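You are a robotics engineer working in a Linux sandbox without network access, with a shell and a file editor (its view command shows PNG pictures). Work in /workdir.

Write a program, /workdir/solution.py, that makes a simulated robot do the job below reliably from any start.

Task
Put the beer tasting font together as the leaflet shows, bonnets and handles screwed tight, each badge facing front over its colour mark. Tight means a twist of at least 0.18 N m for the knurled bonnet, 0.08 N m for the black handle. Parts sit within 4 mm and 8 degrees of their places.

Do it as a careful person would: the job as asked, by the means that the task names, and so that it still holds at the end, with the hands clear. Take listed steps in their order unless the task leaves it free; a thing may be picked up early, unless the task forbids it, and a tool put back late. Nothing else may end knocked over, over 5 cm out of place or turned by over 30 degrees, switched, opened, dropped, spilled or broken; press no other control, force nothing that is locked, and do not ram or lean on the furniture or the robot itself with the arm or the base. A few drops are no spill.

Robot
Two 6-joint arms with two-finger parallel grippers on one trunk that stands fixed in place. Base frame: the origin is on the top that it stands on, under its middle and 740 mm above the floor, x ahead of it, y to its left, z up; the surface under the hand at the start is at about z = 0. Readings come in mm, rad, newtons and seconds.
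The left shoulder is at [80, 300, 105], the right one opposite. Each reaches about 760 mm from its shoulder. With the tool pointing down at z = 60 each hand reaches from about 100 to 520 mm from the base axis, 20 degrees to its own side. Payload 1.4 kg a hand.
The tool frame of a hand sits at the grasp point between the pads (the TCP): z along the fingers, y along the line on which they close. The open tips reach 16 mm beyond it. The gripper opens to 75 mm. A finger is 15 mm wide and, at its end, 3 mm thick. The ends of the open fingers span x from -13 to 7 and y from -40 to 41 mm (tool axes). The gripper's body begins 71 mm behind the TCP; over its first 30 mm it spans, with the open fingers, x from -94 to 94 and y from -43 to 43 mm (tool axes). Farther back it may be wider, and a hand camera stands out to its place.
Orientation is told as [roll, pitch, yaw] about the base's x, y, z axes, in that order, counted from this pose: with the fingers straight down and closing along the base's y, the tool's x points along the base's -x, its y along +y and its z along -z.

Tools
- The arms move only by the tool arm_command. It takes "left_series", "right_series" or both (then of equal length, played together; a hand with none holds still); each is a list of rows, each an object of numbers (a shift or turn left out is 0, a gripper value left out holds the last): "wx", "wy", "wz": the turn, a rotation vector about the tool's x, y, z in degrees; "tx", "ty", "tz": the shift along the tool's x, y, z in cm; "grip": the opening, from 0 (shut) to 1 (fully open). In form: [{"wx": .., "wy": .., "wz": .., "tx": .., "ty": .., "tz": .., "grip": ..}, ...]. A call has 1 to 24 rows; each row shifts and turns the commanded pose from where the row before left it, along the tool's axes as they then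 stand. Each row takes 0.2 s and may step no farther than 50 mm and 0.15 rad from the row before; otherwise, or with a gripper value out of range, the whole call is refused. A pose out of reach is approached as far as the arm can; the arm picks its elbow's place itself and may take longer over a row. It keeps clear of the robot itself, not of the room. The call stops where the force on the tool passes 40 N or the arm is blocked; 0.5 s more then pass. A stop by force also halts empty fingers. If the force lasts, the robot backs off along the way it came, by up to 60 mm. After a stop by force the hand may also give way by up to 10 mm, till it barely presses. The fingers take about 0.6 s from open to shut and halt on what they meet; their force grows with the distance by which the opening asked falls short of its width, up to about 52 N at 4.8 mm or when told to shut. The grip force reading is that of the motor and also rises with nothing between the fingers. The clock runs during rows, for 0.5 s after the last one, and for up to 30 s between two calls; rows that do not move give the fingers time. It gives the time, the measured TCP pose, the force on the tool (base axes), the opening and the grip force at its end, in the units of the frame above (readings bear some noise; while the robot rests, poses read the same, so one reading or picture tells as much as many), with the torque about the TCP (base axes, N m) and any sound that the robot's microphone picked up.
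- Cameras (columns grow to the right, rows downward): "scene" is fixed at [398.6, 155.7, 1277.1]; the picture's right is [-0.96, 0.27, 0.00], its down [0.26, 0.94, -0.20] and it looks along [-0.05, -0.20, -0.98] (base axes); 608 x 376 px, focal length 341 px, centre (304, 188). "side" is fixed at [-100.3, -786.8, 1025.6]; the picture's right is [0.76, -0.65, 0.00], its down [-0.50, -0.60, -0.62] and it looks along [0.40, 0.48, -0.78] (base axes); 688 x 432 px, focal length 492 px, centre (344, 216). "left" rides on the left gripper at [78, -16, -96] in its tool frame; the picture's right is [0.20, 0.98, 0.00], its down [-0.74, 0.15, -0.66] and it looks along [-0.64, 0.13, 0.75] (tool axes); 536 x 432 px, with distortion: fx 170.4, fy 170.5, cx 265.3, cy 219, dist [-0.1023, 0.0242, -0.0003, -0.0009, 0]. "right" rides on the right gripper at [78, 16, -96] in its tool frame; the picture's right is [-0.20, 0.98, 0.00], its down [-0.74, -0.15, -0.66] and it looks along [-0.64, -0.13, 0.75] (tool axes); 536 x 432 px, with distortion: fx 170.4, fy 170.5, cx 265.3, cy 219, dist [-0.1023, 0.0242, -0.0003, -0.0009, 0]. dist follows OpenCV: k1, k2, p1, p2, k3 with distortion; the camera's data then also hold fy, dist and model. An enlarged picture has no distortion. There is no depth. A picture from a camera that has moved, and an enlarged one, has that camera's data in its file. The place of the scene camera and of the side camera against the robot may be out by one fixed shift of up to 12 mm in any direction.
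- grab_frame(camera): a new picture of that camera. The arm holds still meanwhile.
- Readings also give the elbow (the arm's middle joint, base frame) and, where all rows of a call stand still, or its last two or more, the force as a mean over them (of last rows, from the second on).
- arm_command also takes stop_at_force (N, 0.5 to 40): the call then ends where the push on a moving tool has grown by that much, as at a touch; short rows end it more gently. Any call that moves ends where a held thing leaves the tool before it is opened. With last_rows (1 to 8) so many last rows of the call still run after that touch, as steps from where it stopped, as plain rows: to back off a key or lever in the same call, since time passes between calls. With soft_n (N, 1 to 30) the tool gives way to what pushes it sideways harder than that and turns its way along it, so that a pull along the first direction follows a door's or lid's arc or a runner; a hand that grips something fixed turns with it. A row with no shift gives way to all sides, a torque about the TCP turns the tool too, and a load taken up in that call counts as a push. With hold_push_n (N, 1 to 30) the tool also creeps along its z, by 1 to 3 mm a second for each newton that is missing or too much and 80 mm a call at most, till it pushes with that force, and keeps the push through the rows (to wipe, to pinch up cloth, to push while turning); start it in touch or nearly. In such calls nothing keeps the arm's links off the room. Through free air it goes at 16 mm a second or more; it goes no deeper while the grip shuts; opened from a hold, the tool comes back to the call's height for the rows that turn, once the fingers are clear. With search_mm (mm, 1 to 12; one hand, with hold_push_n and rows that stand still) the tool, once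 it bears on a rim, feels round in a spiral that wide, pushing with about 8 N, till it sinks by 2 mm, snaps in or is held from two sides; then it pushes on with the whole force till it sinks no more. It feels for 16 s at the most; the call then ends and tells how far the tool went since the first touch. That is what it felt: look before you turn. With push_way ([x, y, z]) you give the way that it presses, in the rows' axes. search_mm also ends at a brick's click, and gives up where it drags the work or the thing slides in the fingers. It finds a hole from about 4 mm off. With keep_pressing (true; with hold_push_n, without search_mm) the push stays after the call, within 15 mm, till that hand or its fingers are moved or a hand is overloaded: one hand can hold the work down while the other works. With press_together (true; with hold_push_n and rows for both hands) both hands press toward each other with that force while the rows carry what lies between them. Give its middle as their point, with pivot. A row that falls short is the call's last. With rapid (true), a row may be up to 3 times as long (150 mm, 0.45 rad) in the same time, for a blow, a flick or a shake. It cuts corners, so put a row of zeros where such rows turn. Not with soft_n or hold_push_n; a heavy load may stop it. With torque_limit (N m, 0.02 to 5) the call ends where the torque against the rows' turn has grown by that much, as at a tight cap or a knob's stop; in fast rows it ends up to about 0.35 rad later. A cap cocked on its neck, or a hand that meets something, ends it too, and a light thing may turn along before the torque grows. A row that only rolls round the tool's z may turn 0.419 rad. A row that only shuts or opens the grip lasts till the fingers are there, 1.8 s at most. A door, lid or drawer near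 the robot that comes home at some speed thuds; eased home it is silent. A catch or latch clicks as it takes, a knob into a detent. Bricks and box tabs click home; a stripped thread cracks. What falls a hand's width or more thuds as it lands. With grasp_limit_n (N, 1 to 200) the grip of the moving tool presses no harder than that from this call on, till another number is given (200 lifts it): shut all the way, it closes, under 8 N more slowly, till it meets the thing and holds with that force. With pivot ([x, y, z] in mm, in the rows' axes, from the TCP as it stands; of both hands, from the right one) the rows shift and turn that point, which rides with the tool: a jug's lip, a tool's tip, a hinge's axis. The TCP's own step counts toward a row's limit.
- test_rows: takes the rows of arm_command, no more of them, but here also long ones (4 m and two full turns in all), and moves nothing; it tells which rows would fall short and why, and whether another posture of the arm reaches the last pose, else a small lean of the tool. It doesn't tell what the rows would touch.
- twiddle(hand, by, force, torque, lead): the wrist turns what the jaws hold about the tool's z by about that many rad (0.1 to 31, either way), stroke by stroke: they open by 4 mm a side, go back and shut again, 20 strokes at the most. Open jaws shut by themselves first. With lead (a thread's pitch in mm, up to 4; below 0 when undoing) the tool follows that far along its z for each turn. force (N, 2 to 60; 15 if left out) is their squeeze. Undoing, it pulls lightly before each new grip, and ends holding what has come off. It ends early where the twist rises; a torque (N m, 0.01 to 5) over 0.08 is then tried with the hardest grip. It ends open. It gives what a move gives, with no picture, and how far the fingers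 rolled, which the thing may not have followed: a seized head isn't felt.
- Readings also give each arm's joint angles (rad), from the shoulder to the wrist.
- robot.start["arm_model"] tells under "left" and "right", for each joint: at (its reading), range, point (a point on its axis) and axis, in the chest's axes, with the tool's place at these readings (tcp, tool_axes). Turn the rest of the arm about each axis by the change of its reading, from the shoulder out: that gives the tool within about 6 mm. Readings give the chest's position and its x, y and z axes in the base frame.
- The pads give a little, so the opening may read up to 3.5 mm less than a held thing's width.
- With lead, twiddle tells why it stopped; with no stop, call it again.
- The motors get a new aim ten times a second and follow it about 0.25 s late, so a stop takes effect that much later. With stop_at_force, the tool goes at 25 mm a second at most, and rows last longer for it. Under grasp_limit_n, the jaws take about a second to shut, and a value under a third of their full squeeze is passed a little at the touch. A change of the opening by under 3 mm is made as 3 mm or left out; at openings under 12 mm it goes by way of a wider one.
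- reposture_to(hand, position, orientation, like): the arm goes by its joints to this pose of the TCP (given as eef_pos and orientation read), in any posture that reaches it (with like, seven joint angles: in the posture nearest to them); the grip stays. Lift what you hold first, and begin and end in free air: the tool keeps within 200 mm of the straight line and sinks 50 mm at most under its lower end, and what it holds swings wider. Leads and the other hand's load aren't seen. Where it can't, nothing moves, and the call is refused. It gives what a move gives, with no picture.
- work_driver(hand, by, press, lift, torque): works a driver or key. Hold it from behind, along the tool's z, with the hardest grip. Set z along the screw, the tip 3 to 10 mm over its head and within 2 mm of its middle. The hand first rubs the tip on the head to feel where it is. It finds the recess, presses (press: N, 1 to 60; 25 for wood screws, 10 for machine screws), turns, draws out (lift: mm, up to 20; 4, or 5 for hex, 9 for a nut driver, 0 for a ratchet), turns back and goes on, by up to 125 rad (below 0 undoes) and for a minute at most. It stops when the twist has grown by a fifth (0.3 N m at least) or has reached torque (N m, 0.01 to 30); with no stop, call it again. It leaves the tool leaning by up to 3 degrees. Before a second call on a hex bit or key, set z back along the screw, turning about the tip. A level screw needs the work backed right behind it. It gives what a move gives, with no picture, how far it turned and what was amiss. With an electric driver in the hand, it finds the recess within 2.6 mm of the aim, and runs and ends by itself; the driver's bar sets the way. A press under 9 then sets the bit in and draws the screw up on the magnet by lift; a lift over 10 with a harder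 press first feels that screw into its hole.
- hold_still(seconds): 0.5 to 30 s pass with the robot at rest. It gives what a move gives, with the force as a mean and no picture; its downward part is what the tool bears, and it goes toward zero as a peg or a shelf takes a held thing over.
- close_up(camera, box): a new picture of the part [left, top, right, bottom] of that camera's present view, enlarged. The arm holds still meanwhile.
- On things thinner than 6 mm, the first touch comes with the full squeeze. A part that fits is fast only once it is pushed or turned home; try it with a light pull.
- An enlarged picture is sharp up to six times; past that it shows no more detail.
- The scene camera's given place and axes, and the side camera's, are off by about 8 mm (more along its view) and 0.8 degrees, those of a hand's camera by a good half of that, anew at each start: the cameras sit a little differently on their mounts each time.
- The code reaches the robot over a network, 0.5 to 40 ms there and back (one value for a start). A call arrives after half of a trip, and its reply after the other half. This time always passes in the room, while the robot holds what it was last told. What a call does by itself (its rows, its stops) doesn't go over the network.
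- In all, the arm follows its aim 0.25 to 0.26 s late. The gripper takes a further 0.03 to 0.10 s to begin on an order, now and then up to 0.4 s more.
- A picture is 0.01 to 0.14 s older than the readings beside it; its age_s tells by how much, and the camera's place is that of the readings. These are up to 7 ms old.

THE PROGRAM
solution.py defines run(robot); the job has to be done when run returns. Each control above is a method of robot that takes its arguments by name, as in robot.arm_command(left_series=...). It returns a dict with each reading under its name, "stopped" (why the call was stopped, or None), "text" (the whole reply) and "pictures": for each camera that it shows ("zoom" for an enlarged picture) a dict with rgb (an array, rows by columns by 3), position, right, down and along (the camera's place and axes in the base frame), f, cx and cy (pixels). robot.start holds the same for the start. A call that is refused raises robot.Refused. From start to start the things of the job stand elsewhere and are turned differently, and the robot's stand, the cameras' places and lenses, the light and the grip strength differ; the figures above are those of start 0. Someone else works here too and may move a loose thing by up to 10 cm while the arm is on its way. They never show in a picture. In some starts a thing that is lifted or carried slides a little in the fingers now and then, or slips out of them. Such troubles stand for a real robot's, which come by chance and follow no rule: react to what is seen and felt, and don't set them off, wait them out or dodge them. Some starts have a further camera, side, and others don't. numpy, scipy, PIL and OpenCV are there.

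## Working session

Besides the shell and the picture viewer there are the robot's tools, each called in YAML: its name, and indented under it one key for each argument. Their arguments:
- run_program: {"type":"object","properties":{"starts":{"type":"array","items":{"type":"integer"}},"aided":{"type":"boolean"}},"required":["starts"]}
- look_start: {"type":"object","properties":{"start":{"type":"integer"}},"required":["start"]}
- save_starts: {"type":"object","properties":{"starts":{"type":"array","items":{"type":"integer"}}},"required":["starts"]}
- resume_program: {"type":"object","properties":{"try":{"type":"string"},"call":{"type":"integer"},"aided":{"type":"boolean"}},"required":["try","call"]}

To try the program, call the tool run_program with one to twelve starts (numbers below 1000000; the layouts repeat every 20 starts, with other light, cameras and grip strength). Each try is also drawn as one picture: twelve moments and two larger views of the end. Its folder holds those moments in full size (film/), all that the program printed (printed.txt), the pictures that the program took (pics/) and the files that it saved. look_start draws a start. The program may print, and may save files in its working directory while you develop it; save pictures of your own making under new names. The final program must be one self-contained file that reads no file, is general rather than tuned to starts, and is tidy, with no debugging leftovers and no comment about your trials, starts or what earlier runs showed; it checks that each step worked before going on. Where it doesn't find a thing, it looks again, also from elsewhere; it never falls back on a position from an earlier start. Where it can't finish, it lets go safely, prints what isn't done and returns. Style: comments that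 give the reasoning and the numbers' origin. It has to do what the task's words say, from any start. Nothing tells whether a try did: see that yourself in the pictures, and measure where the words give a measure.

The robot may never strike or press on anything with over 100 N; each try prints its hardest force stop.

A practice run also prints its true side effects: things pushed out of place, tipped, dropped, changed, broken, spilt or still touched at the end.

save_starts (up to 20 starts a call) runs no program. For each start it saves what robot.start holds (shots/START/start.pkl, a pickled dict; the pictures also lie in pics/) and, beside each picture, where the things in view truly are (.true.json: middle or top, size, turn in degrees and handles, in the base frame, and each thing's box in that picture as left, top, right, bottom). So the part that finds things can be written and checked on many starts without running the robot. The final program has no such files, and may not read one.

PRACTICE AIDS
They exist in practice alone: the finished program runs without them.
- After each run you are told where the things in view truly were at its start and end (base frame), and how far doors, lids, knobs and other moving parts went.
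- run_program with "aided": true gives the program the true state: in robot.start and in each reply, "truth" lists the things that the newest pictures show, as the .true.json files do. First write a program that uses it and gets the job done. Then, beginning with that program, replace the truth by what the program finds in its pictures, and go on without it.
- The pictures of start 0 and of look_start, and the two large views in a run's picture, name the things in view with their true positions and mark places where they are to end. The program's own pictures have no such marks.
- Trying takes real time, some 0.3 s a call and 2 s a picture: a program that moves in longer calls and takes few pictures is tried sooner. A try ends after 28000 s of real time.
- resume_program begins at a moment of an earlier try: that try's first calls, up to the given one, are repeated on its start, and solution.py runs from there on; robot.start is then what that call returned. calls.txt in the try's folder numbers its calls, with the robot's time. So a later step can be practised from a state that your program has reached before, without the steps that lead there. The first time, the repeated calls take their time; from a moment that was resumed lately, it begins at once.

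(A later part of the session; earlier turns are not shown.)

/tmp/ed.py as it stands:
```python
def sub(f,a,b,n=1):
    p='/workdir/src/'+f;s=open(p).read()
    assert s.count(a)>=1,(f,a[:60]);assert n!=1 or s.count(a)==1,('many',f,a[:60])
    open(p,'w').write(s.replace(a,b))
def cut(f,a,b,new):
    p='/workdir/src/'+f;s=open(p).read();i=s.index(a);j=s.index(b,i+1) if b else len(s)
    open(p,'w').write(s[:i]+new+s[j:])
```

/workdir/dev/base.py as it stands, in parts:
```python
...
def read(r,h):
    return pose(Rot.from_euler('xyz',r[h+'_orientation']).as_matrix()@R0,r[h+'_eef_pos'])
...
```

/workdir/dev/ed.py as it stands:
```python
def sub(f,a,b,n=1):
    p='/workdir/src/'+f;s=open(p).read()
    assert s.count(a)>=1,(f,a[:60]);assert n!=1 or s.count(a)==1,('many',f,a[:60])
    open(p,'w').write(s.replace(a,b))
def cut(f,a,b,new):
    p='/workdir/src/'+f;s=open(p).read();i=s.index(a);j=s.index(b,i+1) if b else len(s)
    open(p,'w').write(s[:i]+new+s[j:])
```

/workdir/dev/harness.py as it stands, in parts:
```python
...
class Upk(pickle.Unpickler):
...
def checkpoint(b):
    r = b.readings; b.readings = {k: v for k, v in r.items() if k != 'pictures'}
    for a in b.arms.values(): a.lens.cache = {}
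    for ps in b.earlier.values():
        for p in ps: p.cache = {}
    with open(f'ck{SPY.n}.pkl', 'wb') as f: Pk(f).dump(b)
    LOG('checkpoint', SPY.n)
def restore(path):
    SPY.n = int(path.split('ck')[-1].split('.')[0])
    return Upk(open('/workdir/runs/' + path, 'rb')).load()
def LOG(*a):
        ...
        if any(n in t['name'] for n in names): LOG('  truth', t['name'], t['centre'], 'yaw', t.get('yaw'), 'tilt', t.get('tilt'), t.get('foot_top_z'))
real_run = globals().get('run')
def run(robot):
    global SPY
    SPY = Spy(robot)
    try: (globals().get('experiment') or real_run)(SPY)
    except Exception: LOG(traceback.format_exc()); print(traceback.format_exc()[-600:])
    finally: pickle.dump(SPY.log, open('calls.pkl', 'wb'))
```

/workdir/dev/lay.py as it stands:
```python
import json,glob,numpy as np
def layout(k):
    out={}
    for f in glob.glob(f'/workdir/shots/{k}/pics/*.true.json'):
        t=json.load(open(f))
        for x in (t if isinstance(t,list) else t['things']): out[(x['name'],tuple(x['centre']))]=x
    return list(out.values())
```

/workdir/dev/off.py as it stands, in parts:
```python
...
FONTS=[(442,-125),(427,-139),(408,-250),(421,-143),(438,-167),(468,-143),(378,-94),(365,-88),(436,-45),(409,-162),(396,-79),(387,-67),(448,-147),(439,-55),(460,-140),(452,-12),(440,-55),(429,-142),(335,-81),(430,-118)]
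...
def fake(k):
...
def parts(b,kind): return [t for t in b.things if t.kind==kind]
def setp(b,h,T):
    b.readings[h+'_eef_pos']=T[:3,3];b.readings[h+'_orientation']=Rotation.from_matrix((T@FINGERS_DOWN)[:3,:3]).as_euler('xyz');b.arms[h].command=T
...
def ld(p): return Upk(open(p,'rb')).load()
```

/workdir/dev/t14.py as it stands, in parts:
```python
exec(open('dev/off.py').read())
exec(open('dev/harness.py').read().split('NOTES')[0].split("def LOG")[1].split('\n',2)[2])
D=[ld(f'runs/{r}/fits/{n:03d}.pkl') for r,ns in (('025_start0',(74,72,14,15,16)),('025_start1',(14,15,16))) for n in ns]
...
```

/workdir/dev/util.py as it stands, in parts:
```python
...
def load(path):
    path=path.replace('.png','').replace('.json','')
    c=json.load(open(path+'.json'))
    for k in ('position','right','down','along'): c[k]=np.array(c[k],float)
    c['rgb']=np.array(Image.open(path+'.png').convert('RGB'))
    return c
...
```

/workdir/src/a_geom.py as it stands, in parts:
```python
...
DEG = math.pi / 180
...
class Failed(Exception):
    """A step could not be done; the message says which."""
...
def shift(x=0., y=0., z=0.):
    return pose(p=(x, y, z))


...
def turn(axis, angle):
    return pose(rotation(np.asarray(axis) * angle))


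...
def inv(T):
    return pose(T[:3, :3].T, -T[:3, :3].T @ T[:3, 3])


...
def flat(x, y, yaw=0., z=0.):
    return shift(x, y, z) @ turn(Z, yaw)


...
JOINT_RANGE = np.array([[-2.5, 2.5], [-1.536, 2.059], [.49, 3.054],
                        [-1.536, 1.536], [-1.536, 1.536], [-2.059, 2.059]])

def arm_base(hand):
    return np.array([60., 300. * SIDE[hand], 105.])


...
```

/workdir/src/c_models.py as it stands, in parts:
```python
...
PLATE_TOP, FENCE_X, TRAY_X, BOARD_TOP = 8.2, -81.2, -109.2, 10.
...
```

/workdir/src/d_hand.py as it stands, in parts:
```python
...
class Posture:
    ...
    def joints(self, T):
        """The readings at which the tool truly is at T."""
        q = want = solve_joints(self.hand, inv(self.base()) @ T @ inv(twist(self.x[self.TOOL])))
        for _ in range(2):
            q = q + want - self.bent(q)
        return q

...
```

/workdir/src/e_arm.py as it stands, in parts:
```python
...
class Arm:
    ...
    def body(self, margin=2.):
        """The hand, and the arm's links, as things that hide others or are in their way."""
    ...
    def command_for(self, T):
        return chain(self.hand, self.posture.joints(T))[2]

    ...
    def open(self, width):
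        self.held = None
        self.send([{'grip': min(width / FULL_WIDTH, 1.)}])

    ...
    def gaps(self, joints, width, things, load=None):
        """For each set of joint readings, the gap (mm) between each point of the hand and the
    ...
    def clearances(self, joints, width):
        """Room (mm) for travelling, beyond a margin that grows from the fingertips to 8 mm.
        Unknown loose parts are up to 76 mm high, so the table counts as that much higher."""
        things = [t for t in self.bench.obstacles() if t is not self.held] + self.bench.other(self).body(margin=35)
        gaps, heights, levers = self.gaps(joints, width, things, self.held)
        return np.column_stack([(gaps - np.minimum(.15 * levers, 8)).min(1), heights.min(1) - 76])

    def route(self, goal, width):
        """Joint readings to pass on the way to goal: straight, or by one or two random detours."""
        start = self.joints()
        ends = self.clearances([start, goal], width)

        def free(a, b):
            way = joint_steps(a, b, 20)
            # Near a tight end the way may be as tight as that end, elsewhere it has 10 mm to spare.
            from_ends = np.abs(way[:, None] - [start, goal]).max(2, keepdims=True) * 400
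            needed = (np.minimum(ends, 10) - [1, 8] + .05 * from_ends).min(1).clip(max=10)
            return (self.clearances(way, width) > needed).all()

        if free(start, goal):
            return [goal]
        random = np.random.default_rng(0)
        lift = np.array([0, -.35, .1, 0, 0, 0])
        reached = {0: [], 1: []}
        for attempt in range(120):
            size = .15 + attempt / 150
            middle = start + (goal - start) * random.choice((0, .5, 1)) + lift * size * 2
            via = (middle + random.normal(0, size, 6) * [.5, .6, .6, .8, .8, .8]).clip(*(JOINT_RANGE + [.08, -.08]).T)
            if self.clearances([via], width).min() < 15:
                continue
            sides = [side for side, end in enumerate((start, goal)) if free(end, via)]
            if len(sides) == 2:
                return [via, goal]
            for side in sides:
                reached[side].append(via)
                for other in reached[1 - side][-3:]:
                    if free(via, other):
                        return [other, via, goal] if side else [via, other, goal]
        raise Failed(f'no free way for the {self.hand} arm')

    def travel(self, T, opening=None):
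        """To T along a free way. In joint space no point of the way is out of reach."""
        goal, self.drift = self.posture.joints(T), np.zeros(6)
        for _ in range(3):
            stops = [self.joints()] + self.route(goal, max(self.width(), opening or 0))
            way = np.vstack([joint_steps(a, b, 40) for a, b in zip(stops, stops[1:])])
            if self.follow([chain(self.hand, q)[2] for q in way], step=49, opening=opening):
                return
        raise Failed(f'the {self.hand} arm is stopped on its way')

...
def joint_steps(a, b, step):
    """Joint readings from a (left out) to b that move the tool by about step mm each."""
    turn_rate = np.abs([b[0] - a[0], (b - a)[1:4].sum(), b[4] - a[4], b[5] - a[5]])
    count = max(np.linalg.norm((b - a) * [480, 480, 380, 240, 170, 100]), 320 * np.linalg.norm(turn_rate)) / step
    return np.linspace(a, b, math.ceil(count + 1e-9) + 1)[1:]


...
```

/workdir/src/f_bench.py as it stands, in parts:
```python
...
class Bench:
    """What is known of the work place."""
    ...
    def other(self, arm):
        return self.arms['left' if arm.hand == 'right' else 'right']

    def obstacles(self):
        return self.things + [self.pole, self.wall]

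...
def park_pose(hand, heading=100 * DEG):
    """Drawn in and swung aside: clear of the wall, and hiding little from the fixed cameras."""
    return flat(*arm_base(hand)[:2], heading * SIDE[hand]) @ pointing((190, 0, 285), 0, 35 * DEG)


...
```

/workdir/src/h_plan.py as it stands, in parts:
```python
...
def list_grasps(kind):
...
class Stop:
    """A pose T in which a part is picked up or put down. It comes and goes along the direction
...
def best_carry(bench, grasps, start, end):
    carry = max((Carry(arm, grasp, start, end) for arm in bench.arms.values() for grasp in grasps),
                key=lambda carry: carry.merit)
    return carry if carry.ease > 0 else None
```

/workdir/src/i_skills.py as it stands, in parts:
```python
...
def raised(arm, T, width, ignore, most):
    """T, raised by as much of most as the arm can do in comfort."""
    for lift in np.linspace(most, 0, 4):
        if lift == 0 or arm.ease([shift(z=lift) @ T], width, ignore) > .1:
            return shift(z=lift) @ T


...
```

run_program:
  starts: [0,1,2]
  aided: true

```text
start 0: the program ran to its end; ended at 138 s after 97 calls; force stops 0; side effects: wj drip is still touched; picture: runs/026_start0/film.png
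truly, at the start (base frame, mm): ball pin middle [359.0, 50.0, 43.0], turned -86.0 degrees; nylon washer middle [357.0, 95.0, 21.0], turned -86.0 degrees; yellow beer badge middle [338.0, -428.0, 48.0], turned -89.0 degrees; ball pin middle [434.0, 55.0, 43.0], turned -86.0 degrees; nylon washer middle [432.0, 100.0, 21.0], turned -86.0 degrees; blue beer badge middle [413.0, -427.0, 48.0], turned -89.0 degrees; ball pin middle [509.0, 60.0, 43.0], turned -86.0 degrees; nylon washer middle [506.0, 105.0, 21.0], turned -86.0 degrees; red beer badge middle [263.0, -429.0, 48.0], turned -89.0 degrees; narrow drip tray middle [361.0, 325.0, 11.0], turned 136.0 degrees; drip grid middle [372.0, -618.0, 7.0], turned -114.0 degrees; knurled bonnet middle [354.0, 139.0, 18.0], turned -86.0 degrees; black handle middle [262.0, -356.0, 48.0], turned -89.0 degrees; knurled bonnet middle [411.0, 161.0, 18.0], turned -167.0 degrees; black handle middle [337.0, -355.0, 48.0], turned -89.0 degrees; knurled bonnet middle [504.0, 149.0, 18.0], turned -86.0 degrees
truly, at the end (base frame, mm): ball pin middle [359.0, 50.0, 43.0], turned -86.0 degrees; nylon washer middle [357.0, 95.0, 21.0], turned -86.0 degrees; yellow beer badge middle [338.0, -428.0, 48.0], turned -89.0 degrees; ball pin middle [434.0, 55.0, 43.0], turned -86.0 degrees; nylon washer middle [432.0, 100.0, 21.0], turned -86.0 degrees; blue beer badge middle [413.0, -427.0, 48.0], turned -89.0 degrees; ball pin middle [509.0, 60.0, 43.0], turned -86.0 degrees; nylon washer middle [506.0, 105.0, 21.0], turned -86.0 degrees; red beer badge middle [263.0, -429.0, 48.0], turned -89.0 degrees; narrow drip tray middle [352.0, 324.0, 85.0], turned 136.0 degrees; drip grid middle [372.0, -618.0, 7.0], turned -114.0 degrees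; knurled bonnet middle [354.0, 139.0, 18.0], turned -86.0 degrees; black handle middle [262.0, -356.0, 48.0], turned -89.0 degrees; knurled bonnet middle [411.0, 161.0, 18.0], turned -167.0 degrees; black handle middle [337.0, -355.0, 48.0], turned -89.0 degrees; knurled bonnet middle [504.0, 149.0, 18.0], turned -86.0 degrees

    ~~~~~^^^^^^^
  File "solution.py", line 1759, in place
    arm.travel(tool(over + 40) if long else raised(arm, tool(over), arm.held_width, part, 24))
    ~~~~~~~~~~^^^^^^^^^^^^^^^^^^^^^^^^^^^^^^^^^^^^^^^^^^^^^^^^^^^^^^^^^^^^^^^^^^^^^^^^^^^^^^^^
  File "solution.py", line 1008, in travel
    stops = [self.joints()] + self.route(goal, max(self.width(), opening or 0))
                              ~~~~~~~~~~^^^^^^^^^^^^^^^^^^^^^^^^^^^^^^^^^^^^^^^
  File "solution.py", line 1002, in route
    raise Failed(f'no free way for the {self.hand} arm')
<run_path>.Failed: no free way for the left arm

start 1: the program ran to its end; ended at 158 s after 105 calls; force stops 0; side effects: wj drip is still touched; picture: runs/026_start1/film.png
truly, at the start (base frame, mm): ball pin middle [278.0, 51.0, 43.0], turned -81.0 degrees; nylon washer middle [270.0, 96.0, 21.0], turned -81.0 degrees; yellow beer badge middle [331.0, -422.0, 48.0], turned -100.0 degrees; ball pin middle [352.0, 64.0, 43.0], turned -81.0 degrees; nylon washer middle [344.0, 108.0, 21.0], turned -81.0 degrees; blue beer badge middle [405.0, -435.0, 48.0], turned -100.0 degrees; ball pin middle [426.0, 76.0, 43.0], turned -81.0 degrees; nylon washer middle [418.0, 120.0, 21.0], turned -81.0 degrees; red beer badge middle [257.0, -409.0, 48.0], turned -100.0 degrees; narrow drip tray middle [319.0, 300.0, 11.0], turned 175.0 degrees; drip grid middle [340.0, -567.0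, 7.0], turned 17.0 degrees; knurled bonnet middle [263.0, 139.0, 18.0], turned -81.0 degrees; black handle middle [270.0, -337.0, 48.0], turned -100.0 degrees; knurled bonnet middle [337.0, 170.0, 18.0], turned 17.0 degrees; black handle middle [344.0, -350.0, 48.0], turned -100.0 degrees; knurled bonnet middle [411.0, 164.0, 18.0], turned -81.0 degrees
truly, at the end (base frame, mm): ball pin middle [278.0, 51.0, 43.0], turned -81.0 degrees; nylon washer middle [270.0, 96.0, 21.0], turned -81.0 degrees; yellow beer badge middle [331.0, -422.0, 48.0], turned -100.0 degrees; ball pin middle [352.0, 64.0, 43.0], turned -81.0 degrees; nylon washer middle [344.0, 108.0, 21.0], turned -81.0 degrees; blue beer badge middle [405.0, -435.0, 48.0], turned -100.0 degrees; ball pin middle [426.0, 76.0, 43.0], turned -81.0 degrees; nylon washer middle [418.0, 120.0, 21.0], turned -81.0 degrees; red beer badge middle [257.0, -409.0, 48.0], turned -100.0 degrees; narrow drip tray middle [310.0, 301.0, 86.0], turned 175.0 degrees; drip grid middle [340.0, -567.0, 7.0], turned 17.0 degrees; knurled bonnet middle [263.0, 139.0, 18.0], turned -81.0 degrees; black handle middle [270.0, -337.0, 48.0], turned -100.0 degrees; knurled bonnet middle [337.0, 170.0, 18.0], turned 17.0 degrees; black handle middle [344.0, -350.0, 48.0], turned -100.0 degrees; knurled bonnet middle [411.0, 164.0, 18.0], turned -81.0 degrees

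    ~~~~~^^^^^^^
  File "solution.py", line 1759, in place
    arm.travel(tool(over + 40) if long else raised(arm, tool(over), arm.held_width, part, 24))
    ~~~~~~~~~~^^^^^^^^^^^^^^^^^^^^^^^^^^^^^^^^^^^^^^^^^^^^^^^^^^^^^^^^^^^^^^^^^^^^^^^^^^^^^^^^
  File "solution.py", line 1008, in travel
    stops = [self.joints()] + self.route(goal, max(self.width(), opening or 0))
                              ~~~~~~~~~~^^^^^^^^^^^^^^^^^^^^^^^^^^^^^^^^^^^^^^^
  File "solution.py", line 1002, in route
    raise Failed(f'no free way for the {self.hand} arm')
<run_path>.Failed: no free way for the left arm

start 2: the program ran to its end; ended at 144 s after 97 calls; force stops 0; side effects: wj drip is still touched; picture: runs/026_start2/film.png
truly, at the start (base frame, mm): ball pin middle [336.0, -47.0, 43.0], turned -95.0 degrees; nylon washer middle [339.0, -2.0, 21.0], turned -95.0 degrees; yellow beer badge middle [250.0, -528.0, 48.0], turned -103.0 degrees; ball pin middle [410.0, -54.0, 43.0], turned -95.0 degrees; nylon washer middle [414.0, -9.0, 21.0], turned -95.0 degrees; blue beer badge middle [323.0, -545.0, 48.0], turned -103.0 degrees; ball pin middle [485.0, -60.0, 43.0], turned -95.0 degrees; nylon washer middle [489.0, -15.0, 21.0], turned -95.0 degrees; red beer badge middle [176.0, -512.0, 48.0], turned -103.0 degrees; narrow drip tray middle [336.0, 164.0, 11.0], turned 10.0 degrees; drip grid middle [314.0, -663.0, 7.0], turned 5.0 degrees; knurled bonnet middle [343.0, 42.0, 18.0], turned -95.0 degrees; black handle middle [192.0, -441.0, 48.0], turned -103.0 degrees; knurled bonnet middle [434.0, 40.0, 18.0], turned -158.0 degrees; black handle middle [265.0, -457.0, 48.0], turned -103.0 degrees; knurled bonnet middle [493.0, 29.0, 18.0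], turned -95.0 degrees
truly, at the end (base frame, mm): ball pin middle [336.0, -47.0, 43.0], turned -95.0 degrees; nylon washer middle [339.0, -2.0, 21.0], turned -95.0 degrees; yellow beer badge middle [250.0, -528.0, 48.0], turned -103.0 degrees; ball pin middle [410.0, -54.0, 43.0], turned -95.0 degrees; nylon washer middle [414.0, -9.0, 21.0], turned -95.0 degrees; blue beer badge middle [323.0, -545.0, 48.0], turned -103.0 degrees; ball pin middle [485.0, -60.0, 43.0], turned -95.0 degrees; nylon washer middle [489.0, -15.0, 21.0], turned -95.0 degrees; red beer badge middle [176.0, -512.0, 48.0], turned -103.0 degrees; narrow drip tray middle [335.0, 163.0, 37.0], turned 10.0 degrees; drip grid middle [314.0, -663.0, 7.0], turned 5.0 degrees; knurled bonnet middle [343.0, 42.0, 18.0], turned -95.0 degrees; black handle middle [192.0, -441.0, 48.0], turned -103.0 degrees; knurled bonnet middle [434.0, 40.0, 18.0], turned -158.0 degrees; black handle middle [265.0, -457.0, 48.0], turned -103.0 degrees; knurled bonnet middle [493.0, 29.0, 18.0], turned -95.0 degrees
    ~~~~~^^^^^^^
  File "solution.py", line 1759, in place
    arm.travel(tool(over + 40) if long else raised(arm, tool(over), arm.held_width, part, 24))
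    ~~~~~~~~~~^^^^^^^^^^^^^^^^^^^^^^^^^^^^^^^^^^^^^^^^^^^^^^^^^^^^^^^^^^^^^^^^^^^^^^^^^^^^^^^^
  File "solution.py", line 1008, in travel
    stops = [self.joints()] + self.route(goal, max(self.width(), opening or 0))
                              ~~~~~~~~~~^^^^^^^^^^^^^^^^^^^^^^^^^^^^^^^^^^^^^^^
  File "solution.py", line 1002, in route
    raise Failed(f'no free way for the {self.hand} arm')
<run_path>.Failed: no free way for the right arm
```

```bash
cd /workdir; python - <<'E'
s=open('dev/harness.py').read()
s=s.replace("real_run = globals()","""BENCHES = []
_init = Bench.__init__
def init(self, robot): BENCHES.append(self); _init(self, robot)
Bench.__init__ = init
real_run = globals()""")
s=s.replace("    return Upk(open('/workdir/runs/' + path, 'rb')).load()","    BENCHES.append(Upk(open('/workdir/runs/' + path, 'rb')).load()); return BENCHES[-1]")
s=s.replace("print(traceback.format_exc()[-600:])","print(traceback.format_exc().splitlines()[-1])")
s=s.replace("    finally: pickle.dump","    finally: BENCHES and checkpoint(BENCHES[-1]); pickle.dump")
open('dev/harness.py','w').write(s)
E
./lg 026_start0 -q | cut -c1-200 | head -8; ./lg 026_start2 -q | cut -c1-200| head -8; cat > dev/t16.py <<'E'
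exec(open('dev/off.py').read())
b=ld('runs/026_start0/ck70.pkl');t=parts(b,'tray')[0];a=b.arms['left']
setp(b,'right',park_pose('right'))
goal=Stop(t,b.font.T@flat(-141.5,0,math.pi/2,PLATE_TOP),10)
c=best_carry(b,list_grasps('tray'),Stop(t,t.T,16),goal);a=c.arm
a.held=t;a.grip=inv(c.grasp.G)
T0=shift(z=75)@c.start_T@c.grasp.G;T1=shift(z=56)@c.end_T@c.grasp.G
q0,q1=a.posture.joints(T0),a.posture.joints(T1);print(q0,q1)
for th in b.obstacles()+b.other(a).body(35):
    if th is t: continue
    g,h,l=a.gaps(joint_steps(q0,q1,60),2,[th],t)
    if (g.min(1)<h.min(1)-1).any() and g.min()<20: print(th.name,g.min(1).round(),g.argmin(1))
E
python dev/t16.py
```

```text
 #1fon.74/342^19 #2fon.81/425^12 #3lea.59/92^36 #4lea.56/89^134 #6boa.82/241^5 #8gri.79/288^4 #9fon.70/428^25 #10fon.75/415^4 #11fon.74/478^14 #12fon.74/466^4 #13boa.75/227^7 #21bon.07/9
[70] ('yellow', 'blue', 'red') ['red badge', 'yellow badge', 'blue badge'] missing ['bonnet'] ck70 #31bon.07/12
[79] found bonnet [408.53 168.47 16.64] [-0. -0. 1.]
[79] carry tray left final 0.2 [1.1 -26.7 25.4 0. 2.8 0. ]
[97] TROUBLE no free way for the left arm
[97]  fit_tray(bench, of('tray')[0]); done.add('tray'); checkpoint(bench)
[97]  bring(bench, Stop(tray, outside, 10), done)
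[97]  place(carry)
 #1fon.76/303^6 #2fon.85/445^17 #3lea.58/94^49 #4lea.53/76^31 #8gri.82/316^4 #9fon.61/352^27 #11fon.77/452^39 #21bon.09/12 #23boa.89/247^4
[66] ('yellow', 'blue', 'red') ['red badge', 'yellow badge', 'blue badge'] missing ['bonnet'] ck66 #31bon.15/24 #33bon.35/63^4
[76] found bonnet [401.57 36.35 17.47] [0.01 -0.01 1. ]
[76] carry tray right final 0.18 [1.1 -26.7 25.4 0. 2.8 0. ]
[97] TROUBLE no free way for the right arm
[97]  fit_tray(bench, of('tray')[0]); done.add('tray'); checkpoint(bench)
[97]  bring(bench, Stop(tray, outside, 10), done)
[97]  place(carry)
[ 0.09 -0.07  1.98  0.97  0.28  0.78] [-1.11  0.78  0.85  1.15  0.18  0.38]
font [ 80.  85.  88.  91.  74.  42.  29.  24.   2. -13. -13. -16. -10.  21.] [391 391 391 391 392 392 386 170 139 394 265 275 259 267]
pin [80. 85. 88. 91. 92. 93. 92. 91. 25. 11. 11.  7. 29. 64.] [391 391 391 391 391 391 391 391 319 307 297 285 287 395]
pin [80. 85. 88. 91. 32. 19. 18. 16. 15. 16. 32. 76. 71. 64.] [391 391 391 391 379 367 355 345 335 317 305 391 391 395]
pin [80. 85. 88. 42. 19. 17. 27. 91. 89. 85. 81. 76. 71. 64.] [391 391 391 393 393 383 371 391 391 391 391 391 391 395]
```

```bash
cd /workdir; python - <<'E'
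exec(open('/workdir/dev/ed.py').read())
cut('e_arm.py',"    def route(self","    def travel",'''    def route(self, goal, width):
        """Joint readings to pass on the way to goal. If the straight way is not free, random
        branches grow from both ends till two meet, and the detour is then cut short."""
        start, random = self.joints(), np.random.default_rng(0)
        ends = self.clearances([start, goal], width)

        def free(a, b):
            way = joint_steps(a, b, 20)[::-1]
            # Near a tight end the way may be as tight as that end, elsewhere it has 10 mm to spare.
            from_ends = np.abs(way[:, None] - [start, goal]).max(2, keepdims=True) * 400
            needed = (np.minimum(ends, 10) - [1, 8] + .05 * from_ends).min(1).clip(max=10)
            return all((self.clearances(way[k::4], width) > needed[k::4]).all() for k in range(min(4, len(way))))

        def nearest(branches, q):
            return min(branches, key=lambda branch: np.linalg.norm((branch[-1] - q) * JOINT_LEVERS))

        trees, way = ([[start]], [[goal]]), [start, goal] if free(start, goal) else None
        for attempt in range(1500):
            if way:
                break
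            side, size = attempt % 2, min(.2 + attempt / 300, .9)
            aim = start + (goal - start) * random.uniform(-.1, 1.1) + size * random.normal([0, -.6, .2, 0, 0, 0], .7)
            aim = aim.clip(*(JOINT_RANGE + [.08, -.08]).T)
            branch = nearest(trees[side], aim)
            via = branch[-1] + (aim - branch[-1]) * random.choice((.15, .4, 1))
            if free(branch[-1], via):
                trees[side].append(branch + [via])
                other = nearest(trees[1 - side], via)
                if free(via, other[-1]):
                    way = (branch + [via] + other[::-1])[::1 - 2 * side]
        if not way:
            raise Failed(f'no free way for the {self.hand} arm')
        stops = [0]
        while stops[-1] < len(way) - 1:
            stops.append(next(k for k in range(len(way) - 1, 0, -1) if k == stops[-1] + 1 or free(way[stops[-1]], way[k])))
        return [way[k] for k in stops[1:]]

''')
sub('e_arm.py',"[480, 480, 380, 240, 170, 100]","JOINT_LEVERS")
sub('a_geom.py',"\n\ndef arm_base","\nJOINT_LEVERS = np.array([480, 480, 380, 240, 170, 100])     # mm that the hand moves per rad\n\ndef arm_base")
sub('a_geom.py',"]])\n\nJOINT_LEVERS","]])\nJOINT_LEVERS") if False else None
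E
cat > dev/p5.py <<'E'
exec(open('dev/off.py').read())
for k in map(int,sys.argv[1:]):
    b=fake(k);b.wall.T=shift(y=max(FONTS[k][1],-190));print(k,end=' ')
    t,g=parts(b,'tray')[0],parts(b,'grid')[0]
    lean=b.font.T@shift(TRAY_X-31.3,0,30.4)@turn(Y,-45*DEG)@flat(27.8,0,math.pi/2,-6.2)
    for p,goal in ((t,Stop(t,b.font.T@flat(-141.5,0,math.pi/2,PLATE_TOP),10)),(g,Stop(g,lean,10,lean[:3,2]))):
        c=best_carry(b,list_grasps(p.kind),Stop(p,p.T,16),goal)
        if not c: print('NONE',end=' ');continue
        a=c.arm;a.held=p;a.grip=inv(c.grasp.G)
        setp(b,a.hand,a.command_for(raised(a,shift(z=26)@c.start_T@c.grasp.G,c.grasp.width,p,60)))
        t0=time.time()
        try: r=a.route(a.posture.joints(shift(*goal.way*56)@c.end_T@c.grasp.G),c.grasp.width);print(a.hand,round(c.ease,2),len(r),round(np.abs(np.diff([a.joints()]+r,axis=0)).max(1).sum(),1),f'{time.time()-t0:.1f}s',end=' | ')
        except Failed: print('FAIL',time.time()-t0,end=' | ')
        a.held=None;setp(b,a.hand,park_pose(a.hand));p.T=b.font.T@flat(TRAY_X,0,math.pi/2,PLATE_TOP)
    print()
E
./mk; ./par dev/p5.py
```

```text
0 left 0.2 3 2.1 5.6s | right 0.91 2 2.7 1.9s | 
1 left 0.2 3 2.0 3.8s | right 0.93 2 2.7 2.0s | 
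2 right 0.17 4 3.6 5.0s | right 0.67 4 2.4 2.2s | 
3 left 0.2 3 1.9 3.8s | right 0.93 2 2.8 2.2s | 
4 left 0.2 3 2.2 3.3s | right 0.94 4 2.2 2.2s | 
5 left 0.2 3 2.0 1.1s | right 0.94 3 2.3 2.3s | 
6 left 0.24 3 2.0 20.8s | right 0.92 3 2.8 2.8s | 
7 left 0.24 3 2.2 5.7s | right 0.93 2 2.9 1.6s | 
8 left 0.24 3 1.9 1.7s | right 0.94 3 2.2 1.6s | 
9 left 0.2 3 2.1 4.9s | right 0.94 2 2.9 1.7s | 
10 left 0.24 4 3.0 5.1s | right 0.94 2 2.9 2.0s | 
11 left 0.24 3 2.9 2.4s | right 0.72 3 3.3 1.9s | 
12 left 0.2 3 1.7 1.0s | right 0.93 2 2.7 2.0s | 
13 left 0.24 3 2.3 2.0s | right 0.94 3 2.1 1.9s | 
14 left 0.2 3 1.7 2.8s | right 0.93 4 2.1 1.7s | 
15 left 0.23 3 2.5 2.1s | right 0.94 3 2.1 2.0s | 
16 left 0.24 3 1.8 2.5s | right 0.94 4 2.2 1.9s | 
17 left 0.08 3 1.8 3.7s | right 0.93 2 2.7 2.3s | 
18 left 0.24 2 1.6 0.3s | right 0.69 2 4.2 3.5s | 
19 left 0.2 2 2.2 6.0s | right 0.92 4 2.2 1.8s | 
```

run_program:
  starts: [0,2]
  aided: true

```text
start 0: the program ran to its end; ended at 1681 s after 1235 calls; force stops 0; side effects: none; picture: runs/027_start0/film.png
truly, at the start (base frame, mm): ball pin middle [359.0, 50.0, 43.0], turned -86.0 degrees; nylon washer middle [357.0, 95.0, 21.0], turned -86.0 degrees; yellow beer badge middle [338.0, -428.0, 48.0], turned -89.0 degrees; ball pin middle [434.0, 55.0, 43.0], turned -86.0 degrees; nylon washer middle [432.0, 100.0, 21.0], turned -86.0 degrees; blue beer badge middle [413.0, -427.0, 48.0], turned -89.0 degrees; ball pin middle [509.0, 60.0, 43.0], turned -86.0 degrees; nylon washer middle [506.0, 105.0, 21.0], turned -86.0 degrees; red beer badge middle [263.0, -429.0, 48.0], turned -89.0 degrees; narrow drip tray middle [361.0, 325.0, 11.0], turned 136.0 degrees; drip grid middle [372.0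, -618.0, 7.0], turned -114.0 degrees; knurled bonnet middle [354.0, 139.0, 18.0], turned -86.0 degrees; black handle middle [262.0, -356.0, 48.0], turned -89.0 degrees; knurled bonnet middle [411.0, 161.0, 18.0], turned -167.0 degrees; black handle middle [337.0, -355.0, 48.0], turned -89.0 degrees; knurled bonnet middle [504.0, 149.0, 18.0], turned -86.0 degrees
truly, at the end (base frame, mm): ball pin middle [355.0, -245.0, 205.0], turned -120.0 degrees; nylon washer middle [355.0, -245.0, 200.0], turned -121.0 degrees; yellow beer badge middle [445.0, -55.0, 237.0], turned -90.0 degrees; ball pin middle [355.0, -150.0, 205.0], turned -121.0 degrees; blue beer badge middle [445.0, -150.0, 237.0], turned -90.0 degrees; ball pin middle [355.0, -55.0, 205.0], turned -118.0 degrees; red beer badge middle [445.0, -245.0, 237.0], turned -90.0 degrees; narrow drip tray middle [335.0, -149.0, 19.0], turned 90.0 degrees; drip grid middle [335.0, -149.0, 31.0], turned -90.0 degrees; knurled bonnet middle [355.0, -245.0, 199.0], turned -147.0 degrees; black handle middle [355.0, -55.0, 262.0], turned -56.0 degrees; knurled bonnet middle [355.0, -150.0, 199.0], turned 167.0 degrees; black handle middle [355.0, -150.0, 262.0], turned -41.0 degrees; knurled bonnet middle [355.0, -55.0, 199.0], turned -117.0 degrees; black handle middle [355.0, -245.0, 262.0], turned -71.0 degrees; handle board middle [337.0, -400.0, 13.0], turned -89.0 degrees

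start 2: the program ran to its end; ended at 434 s after 398 calls; force stops 0; side effects: wj washer0 is still touched; picture: runs/027_start2/film.png
truly, at the start (base frame, mm): ball pin middle [336.0, -47.0, 43.0], turned -95.0 degrees; nylon washer middle [339.0, -2.0, 21.0], turned -95.0 degrees; yellow beer badge middle [250.0, -528.0, 48.0], turned -103.0 degrees; ball pin middle [410.0, -54.0, 43.0], turned -95.0 degrees; nylon washer middle [414.0, -9.0, 21.0], turned -95.0 degrees; blue beer badge middle [323.0, -545.0, 48.0], turned -103.0 degrees; ball pin middle [485.0, -60.0, 43.0], turned -95.0 degrees; nylon washer middle [489.0, -15.0, 21.0], turned -95.0 degrees; red beer badge middle [176.0, -512.0, 48.0], turned -103.0 degrees; narrow drip tray middle [336.0, 164.0, 11.0], turned 10.0 degrees; drip grid middle [314.0, -663.0, 7.0], turned 5.0 degrees; knurled bonnet middle [343.0, 42.0, 18.0], turned -95.0 degrees; black handle middle [192.0, -441.0, 48.0], turned -103.0 degrees; knurled bonnet middle [434.0, 40.0, 18.0], turned -158.0 degrees; black handle middle [265.0, -457.0, 48.0], turned -103.0 degrees; knurled bonnet middle [493.0, 29.0, 18.0], turned -95.0 degrees
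truly, at the end (base frame, mm): ball pin middle [355.0, -345.0, 205.0], turned -150.0 degrees; nylon washer middle [358.0, -346.0, 246.0], turned -173.0 degrees; yellow beer badge middle [250.0, -528.0, 48.0], turned -103.0 degrees; ball pin middle [355.0, -250.0, 205.0], turned -105.0 degrees; nylon washer middle [414.0, -9.0, 21.0], turned -95.0 degrees; blue beer badge middle [323.0, -545.0, 48.0], turned -103.0 degrees; ball pin middle [355.0, -155.0, 205.0], turned -44.0 degrees; nylon washer middle [489.0, -15.0, 21.0], turned -95.0 degrees; red beer badge middle [176.0, -512.0, 48.0], turned -103.0 degrees; narrow drip tray middle [332.0, -249.0, 19.0], turned -89.0 degrees; drip grid middle [337.0, -249.0, 34.0], turned 90.0 degrees; knurled bonnet middle [343.0, 42.0, 18.0], turned -95.0 degrees; black handle middle [192.0, -441.0, 48.0], turned -103.0 degrees; knurled bonnet middle [434.0, 40.0, 18.0], turned -158.0 degrees; black handle middle [265.0, -457.0, 48.0], turned -103.0 degrees; knurled bonnet middle [493.0, 29.0, 18.0], turned -95.0 degrees
<run_path>.Failed: the washer does not go in
```

```bash
cd /workdir; for s in 0 2; do ./lg 027_start$s 80 -q | cut -c1-260 | head -50; done
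```

```text
 #34tra.85/177^4
[116] wiggle 2.0 [1.81 -1.2 11.06] [0.8, -2.1, 0.1]
[117] wiggle 3.5 [2.84 -0.11 6.08] [1.0, -4.5, -0.4]
[119] wiggle 2.0 [2.47 0.08 4.97] [5.4, -10.1, 2.8]
[120] wiggle 3.5 [2.32 0.22 4.06] [2.7, -5.3, 1.9]
[121] wiggle 5.0 [3.25 -1.07 4.55] [3.4, -8.0, 0.6] #50fon.50/144 #55tra.49/54
[142] wiggle 2.0 [0.03 -0.41 0.12] [2.1, -2.5, -0.9]
[151] confirm tray [1.49 -1.53 -0.01 0.23 0.29 0.32]
[154]  truth narrow drip tray [304.0, -149.0, 19.0] yaw 91.0 tilt 0 [8.0, 30.0]
[154]  truth drip grid [372.0, -618.0, 7.0] yaw -114.0 tilt 0 [0.0, 14.0]
[154] confirm tray [1.17 -0.38 0.06 0.23 0.21 0.41]
[154] poke left 0.7385149233718269 (np.float64(-0.2617993877991494), np.float64(0.767944870877505), 0)
[170] confirm tray [1.26 0.78 -0.21 0.14 0.23 0.37]
[173]  truth narrow drip tray [332.0, -149.0, 19.0] yaw 91.0 tilt 0 [8.0, 30.0]
[173]  truth drip grid [372.0, -618.0, 7.0] yaw -114.0 tilt 0 [0.0, 14.0]
[173] confirm tray [1.18 0.71 -0.51 0.12 0.23 0.32] ck173
[173] carry grid right final 0.91 [27. 0. 22.5 0. 3.1 0. ]
[222] confirm grid [0.85 0.26 -0.43 0.22 -0.11 -0.51]
[225]  truth narrow drip tray [335.0, -149.0, 19.0] yaw 90.0 tilt 0 [8.0, 30.0]
[225]  truth drip grid [335.0, -149.0, 31.0] yaw -90.0 tilt 0 [24.0, 38.0]
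[225] confirm grid [0.34 1.36 -0.63 0.29 -0.21 -0.4 ] ck225
[225] carry pin right final 0.99 [-1.9 0. 57.1 0. 2.5 0. ]
[253] wiggle 2.0 [-0.09 0.18 7.99] [-0.7, 0.0, -0.5]
[258] confirm pin [-0.06 -0.06 -0.13 0.1 -0.1 -0. ] ck258
[258] carry pin left final 0.99 [-7.6 0. 54.9 0. 2.2 0. ] #114boa.44/211 #115pin.39/73
[293] wiggle 2.0 [0.17 -1.32 0. ] [1.5, -2.3, 3.5]
[297] confirm pin [-0.25 -0.16 -0.55 0.13 -0.14 0. ] ck297
[297] carry pin left final 0.99 [-4.9 0. 56.3 0. 2.4 0. ]
[333] confirm pin [0.02 0.05 -0.33 -0.13 0.06 -0. ] ck333
[333] carry washer right final 0.99 [-2.9 0. 15.6 0. 2.5 0. ] #142was.40/39 #143was.25/26^9
[373] confirm washer [-0.08 -0.25 -0.09 0.08 -0.01 -0. ] ck373
[373] carry washer right final 0.96 [-2.9 0. 15.6 0. 2.5 0. ] #156was.31/27 #157was.16/26^7
[406] wiggle 2.0 [4.3 2.56 35.93] [-0.3, 0.7, 5.9]
[407] wiggle 3.5 [4.34 2.22 36.08] [-1.0, -1.3, 1.0]
[408] wiggle 5.0 [5.24 2.23 36.05] [-0.1, -1.4, 3.3]
[422] wiggle 2.0 [3.46 1.94 35.75] [-0.2, 0.2, 3.5]
[423] wiggle 3.5 [3.12 2.17 35.97] [-0.9, -0.9, 1.8]
[424] wiggle 5.0 [3.22 2.75 36.26] [-1.2, -1.2, 1.1]
[445] confirm washer [-0.18 0.82 0.26 -0. 0.06 -0. ] ck445
[445] carry washer left final 0.94 [-2.9 0. 15.6 0. 2.5 0. ] #177was.47/77
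[486] confirm washer [-0.53 -0.3 -0.11 -0.09 -0.15 -0. ] ck486
[486] carry bonnet right final 0.99 [-2. 0. 20. 0. 2.5 0. ] #196fon.44/207
[522] confirm bonnet [0.04 0.86 -0.05 -0.1 0.11 -0. ] ck522
[522] stroke right [56. -40.] 37.0 t97 t97 t96 t96 t96 t96 t96 t96 t96 t96 t97
[579] stopped stopped in row 6 (right hand): the torque grew by the amount asked; the commanded pose is now the measured one t38!
[585] stopped stopped in row 3 (right hand): the torque grew by the amount asked; the commanded pose is now the measured one t12!
[588] screwed True ck588
[588] carry bonnet right final 0.98 [-2. 0. 20. 0. 2.5 0. ]
[630] confirm bonnet [0.04 0.39 -0. -0.02 0.1 0. ] ck630
[630] stroke right [80. -16.] 37.0 t96 t96 t96 t96 t95 t95 t95 t95 t95 t96 t96

[80] found red badge [135.51 -511.87 47.59] [-0.01 -0. 1. ]
[80] carry tray right final 0.18 [1.1 -26.7 25.4 0. 2.8 0. ]
[118] wiggle 2.0 [5.2 3.15 4.14] [-0.3, 0.3, 3.0]
[119] wiggle 3.5 [5. 2.56 3.95] [1.2, -0.3, 4.4]
[120] wiggle 5.0 [4.38 1.11 3.88] [0.4, -0.5, 4.1]
[139] wiggle 2.0 [3.1 1.65 4.05] [-1.7, 0.2, 3.7]
[140] wiggle 3.5 [3.77 1.02 4.12] [-2.1, -2.0, 3.8]
[141] wiggle 5.0 [4.59 -0.57 3.98] [0.1, -1.1, 3.0]
[160] wiggle 2.0 [2.86 1.39 3.72] [-0.6, 0.2, 2.7]
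[161] wiggle 3.5 [3.27 0.24 3.64] [-2.2, -1.6, 3.1]
[162] wiggle 5.0 [3.84 -3.14 1.75] [4.0, -0.2, 1.1]
[168] confirm tray [0.91 -0.11 -0.77 0.14 0.06 0.35]
[171]  truth narrow drip tray [304.0, -249.0, 19.0] yaw -89.0 tilt 0 [8.0, 30.0]
[171]  truth drip grid [314.0, -663.0, 7.0] yaw 5.0 tilt 0 [0.0, 14.0]
[171] confirm tray [0.68 -0.16 -0.74 0.17 -0.04 0.44]
[171] poke right 0.4904122219827061 (np.float64(-0.2617993877991494), np.float64(0.767944870877505), 0)
[181] confirm tray [0.64 2.14 -1.65 -0.24 0.4 0.65]
[184]  truth narrow drip tray [332.0, -249.0, 19.0] yaw -89.0 tilt 0 [8.0, 30.0]
[184]  truth drip grid [314.0, -663.0, 7.0] yaw 5.0 tilt 0 [0.0, 14.0]
[184] confirm tray [0.31 2.3 -1.59 -0.23 0.26 0.82] ck184
[184] carry grid right final 0.94 [50.1 0. 23.9 0. 2.8 0. ]
[231] confirm grid [1.44 -1.97 0.72 2.19 -0.41 -1.19]
[234]  truth narrow drip tray [332.0, -249.0, 19.0] yaw -89.0 tilt 0 [8.0, 30.0]
[234]  truth drip grid [337.0, -249.0, 34.0] yaw 90.0 tilt 1 [24.0, 44.0]
[234] confirm grid [1.52 -0.67 1.29 2.37 -0.63 -0.82] ck234
[234] carry pin right final 0.99 [-1.9 0. 57.1 0. 2.5 0. ]
[268] confirm pin [-0.05 0.13 -0.4 0.05 -0.15 -0. ] ck268
[268] carry pin right final 0.98 [-1.9 0. 57.1 0. 2.5 0. ]
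[301] confirm pin [0. -0.36 -0.09 0.33 -0.08 -0. ] ck301
[301] carry pin right final 0.92 [-4.9 0. 56.3 0. 2.4 0. ]
[333] confirm pin [-0.09 0.11 -0.37 -0.12 -0.08 -0. ] ck333
[333] carry washer right final 0.99 [-2.9 0. 15.6 0. 2.5 0. ] #156was.49/56 #158was.29/17 #159was.29/17 #161was.28/15 #162was.18/15^4
[362] wiggle 2.0 [4.7 -1.13 36.37] [-0.5, 0.5, 1.9]
[363] wiggle 3.5 [5.39 -2.52 36.15] [1.1, 1.0, 6.1]
[364] wiggle 5.0 [6.8 -2.1 36.15] [-0.9, -0.8, 3.2] #164was.32/17 #165was.35/19 #167was.28/15 #168was.27/22^4
[378] wiggle 2.0 [3.74 -0.65 35.64] [0.9, -1.3, 5.2]
[379] wiggle 3.5 [5.86 -1.98 35.52] [-1.4, -1.2, 3.7]
[380] wiggle 5.0 [6.68 -2.27 35.31] [-1.0, -1.3, 4.1] #170was.29/16 #171was.20/16^4 #173was.24/13 #174was.26/18^4
[395] wiggle 2.0 [4.46 -0.02 35.5 ] [-1.5, 0.8, 3.7]
[396] wiggle 3.5 [5.27 -0.54 35.49] [-0.2, -1.0, 4.6]
[397] wiggle 5.0 [7.2 -1.21 35.28] [-0.1, 0.2, 4.7]
[398] TROUBLE the washer does not go in
[398]  fit_part(bench, part, y)
[398]  bring(bench, goal, done)
[398]  place(carry)
[398] <run_path>.Failed: the washer does not go in ck398
```

```bash
cd /workdir; ./lg 027_start0 630 -q | grep -v stopped | cut -c1-200 | head -50; grep -h ' turn ' runs/027_start0/log.txt | sed -n '9,13p;48,54p' | cut -c1-120
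```

```text
[630] confirm bonnet [0.04 0.39 -0. -0.02 0.1 0. ] ck630
[630] stroke right [80. -16.] 37.0 t96 t96 t96 t96 t95 t95 t95 t95 t95 t96 t96
[692] screwed True ck692
[692] carry bonnet left final 0.99 [-2. 0. 20. 0. 2.5 0. ]
[736] confirm bonnet [0.2 0.02 0.16 0.07 0.1 -0. ] ck736
[736] stroke left [0. -96.] 45.0 t95 t95 t95 t95 t95 t95 t95 t95 t95 t95 t95
[804] screwed True ck804
[804] carry handle left final 0.99 [-3.4 0. 64.1 0. 2.1 0. ] #251fon.44/203 #253fon.23/84 #254han.39/65
[841] confirm handle [-0.38 -0.54 -0.4 0.99 -0.58 0. ] ck841
[841] stroke left [-8. -104.] 59.99999999999999 #258han.50/106 t95 t95 t95 t95 t95 t96 t95 t96 t95 t96 t95
[906] screwed True ck906
[906] carry handle right final 0.99 [0.6 0. 66.3 0. 2.4 0. ] #271han.47/73
[945] confirm handle [-0.18 -0.24 0.26 0.03 -0.11 0. ] ck945
[945] stroke right [72. -24.] 59.99999999999999 t95 t95 t96 t96 t95 t95 t96 t95 t96 t96 t96
[1011] screwed True ck1011
[1011] carry handle right final 0.99 [0.6 0. 66.3 0. 2.4 0. ] #290han.48/66
[1046] confirm handle [-0.04 0.08 0.18 0.11 0.35 0. ] ck1046
[1046] stroke right [56. -32.] 59.99999999999999 #298han.47/125 t88 t88 t88 t88 t88 t87 t88 t88 t88 t88 t88 t88
[1117] screwed True ck1117
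[1117] carry red badge right final 0.79 [-6.4 -4.3 51.7 0.4 2.2 0.9] #302bad.47/197 #305bad.50/119 #306fon.50/91 #308fon.48/100 #309bad.00/0 #310bad.00/0
[1151] wiggle 2.0 [0.94 0.21 6.96] [0.4, -0.2, -0.3] #311fon.38/75
[1156] confirm red badge [-0.11 -0.59 -0.61 1.05 0.02 0.15] ck1156
[1156] carry yellow badge right final 0.64 [-6.4 -3.7 52.2 0.3 2.3 0.7] #320fon.45/130 #323bad.00/0 #324bad.00/0
[1187] wiggle 2.0 [0.31 0.52 7.19] [-3.9, -1.9, -4.7] #325fon.30/96
[1192] confirm yellow badge [0.09 -0.58 -0.04 0.98 -0.16 0.04] ck1192
[1192] carry blue badge right final 0.47 [-5.5 -3. 53.4 0.2 2.4 0.5]
[1226] wiggle 2.0 [-0.11 1.34 13.11] [2.5, 0.6, 4.3]
[1227] wiggle 3.5 [-0.48 0.22 12.33] [-3.8, -1.1, -0.5]
[1228] wiggle 5.0 [-0.59 0.21 7.12] [3.3, -1.3, 2.9] #338fon.38/96
[1233] confirm blue badge [0.08 -0.72 -0.78 1.23 0.07 0.12] ck1233 ck1235
[567] turn 96 866 True [-0.01, 0.08, 0.05] [-1.2, -3.8, -3.2] [ 0.1   1.43 -0.69]
[571] turn 96 962 True [-0.04, 0.03, 0.12] [-2.2, -4.2, -4.9] [-0.35  1.95  0.38]
[575] turn 97 1060 True [0.12, -0.07, 0.11] [-2.5, -6.3, -5.8] [0.73 0.96 0.05]
[579] turn 38 1098 False [0.01, -0.12, -0.28] [-2.7, 2.7, -1.9] [1.71 0.7  0.15]
[585] turn 12 1109 False [0.08, -0.01, -0.1] [-1.9, 1.8, -1.3] [1.06 1.34 1.32]
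[887] turn 95 858 True [0.18, 0.03, 0.12] [-9.0, 1.9, -1.5] [0.2  0.64 1.29]
[891] turn 96 954 True [0.18, 0.01, 0.13] [6.9, -3.1, 8.7] [0.21 0.54 1.9 ]
[895] turn 95 1049 True [0.17, 0.09, 0.11] [-7.8, 1.8, -0.3] [0.21 0.08 1.37]
[899] turn 34 1083 False [0.1, -0.04, -0.21] [0.6, 0.9, -3.4] [ 0.89 -0.82  1.86]
[903] turn 4 1086 False [-0.02, -0.04, -0.17] [-1.1, 4.1, -3.9] [ 1.11 -0.03  1.03]
[960] turn 95 95 True [-0.22, 0.14, 0.06] [1.6, -2.9, -2.2] [-0.6   0.57  0.48]
[964] turn 95 191 True [-0.41, 0.18, 0.1] [3.1, -3.5, -3.8] [-0.62  0.7  -0.5 ]
```

View /workdir/runs/027_start0/film.png

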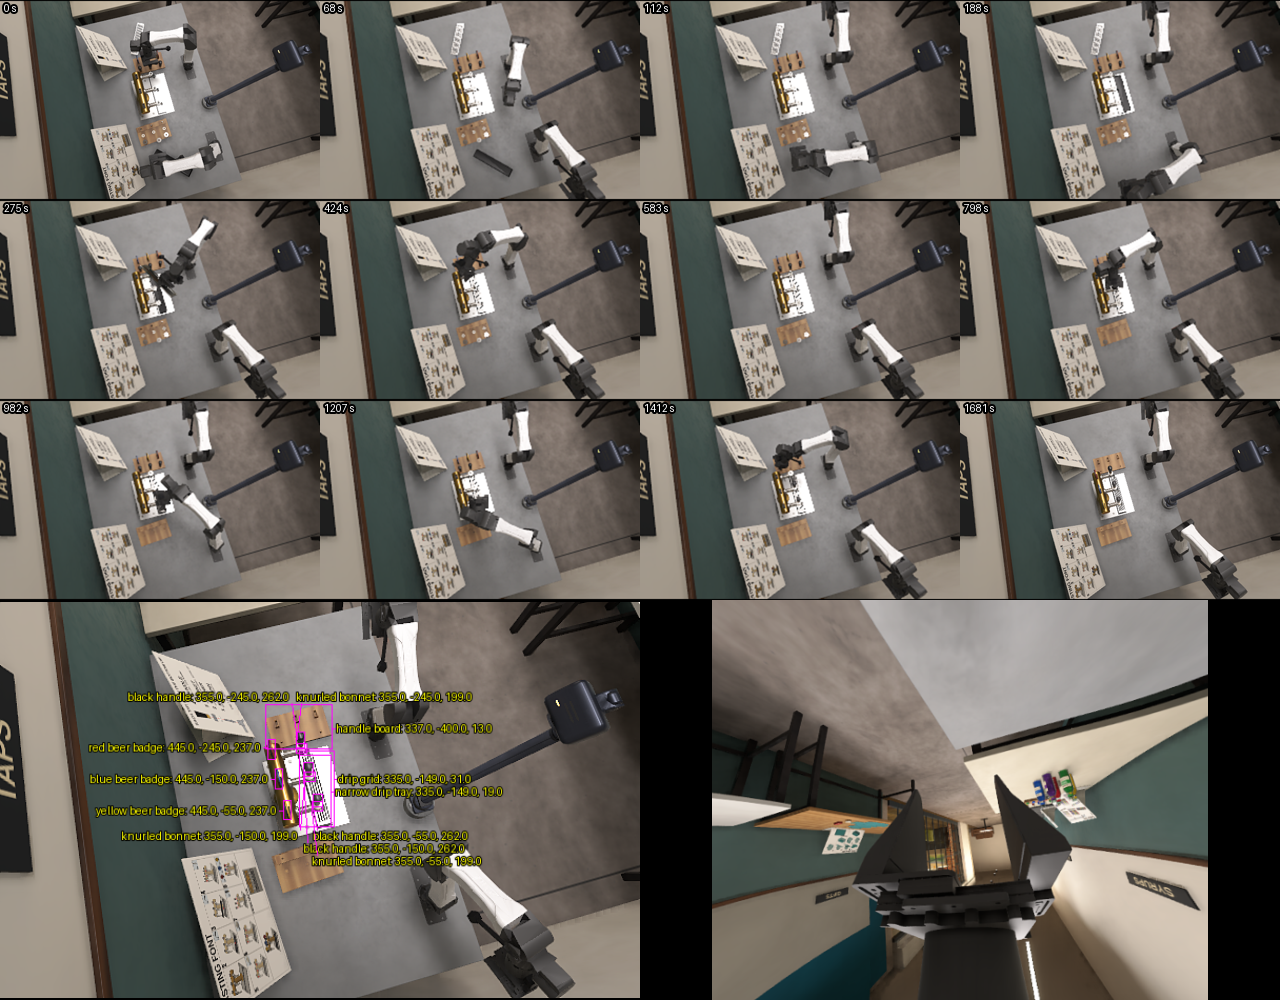

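```bash
cd /workdir; ./vf 027_start2 0.75 155z 156z 158z 159z 162z 165z 171z 174z; cp /tmp/a.png /tmp/b.png; ./vf 027_start0 0.75 142z 143z 156z 157z 253z 254z 305z 307z 309z 310 338z
```

```text
(no output)
```

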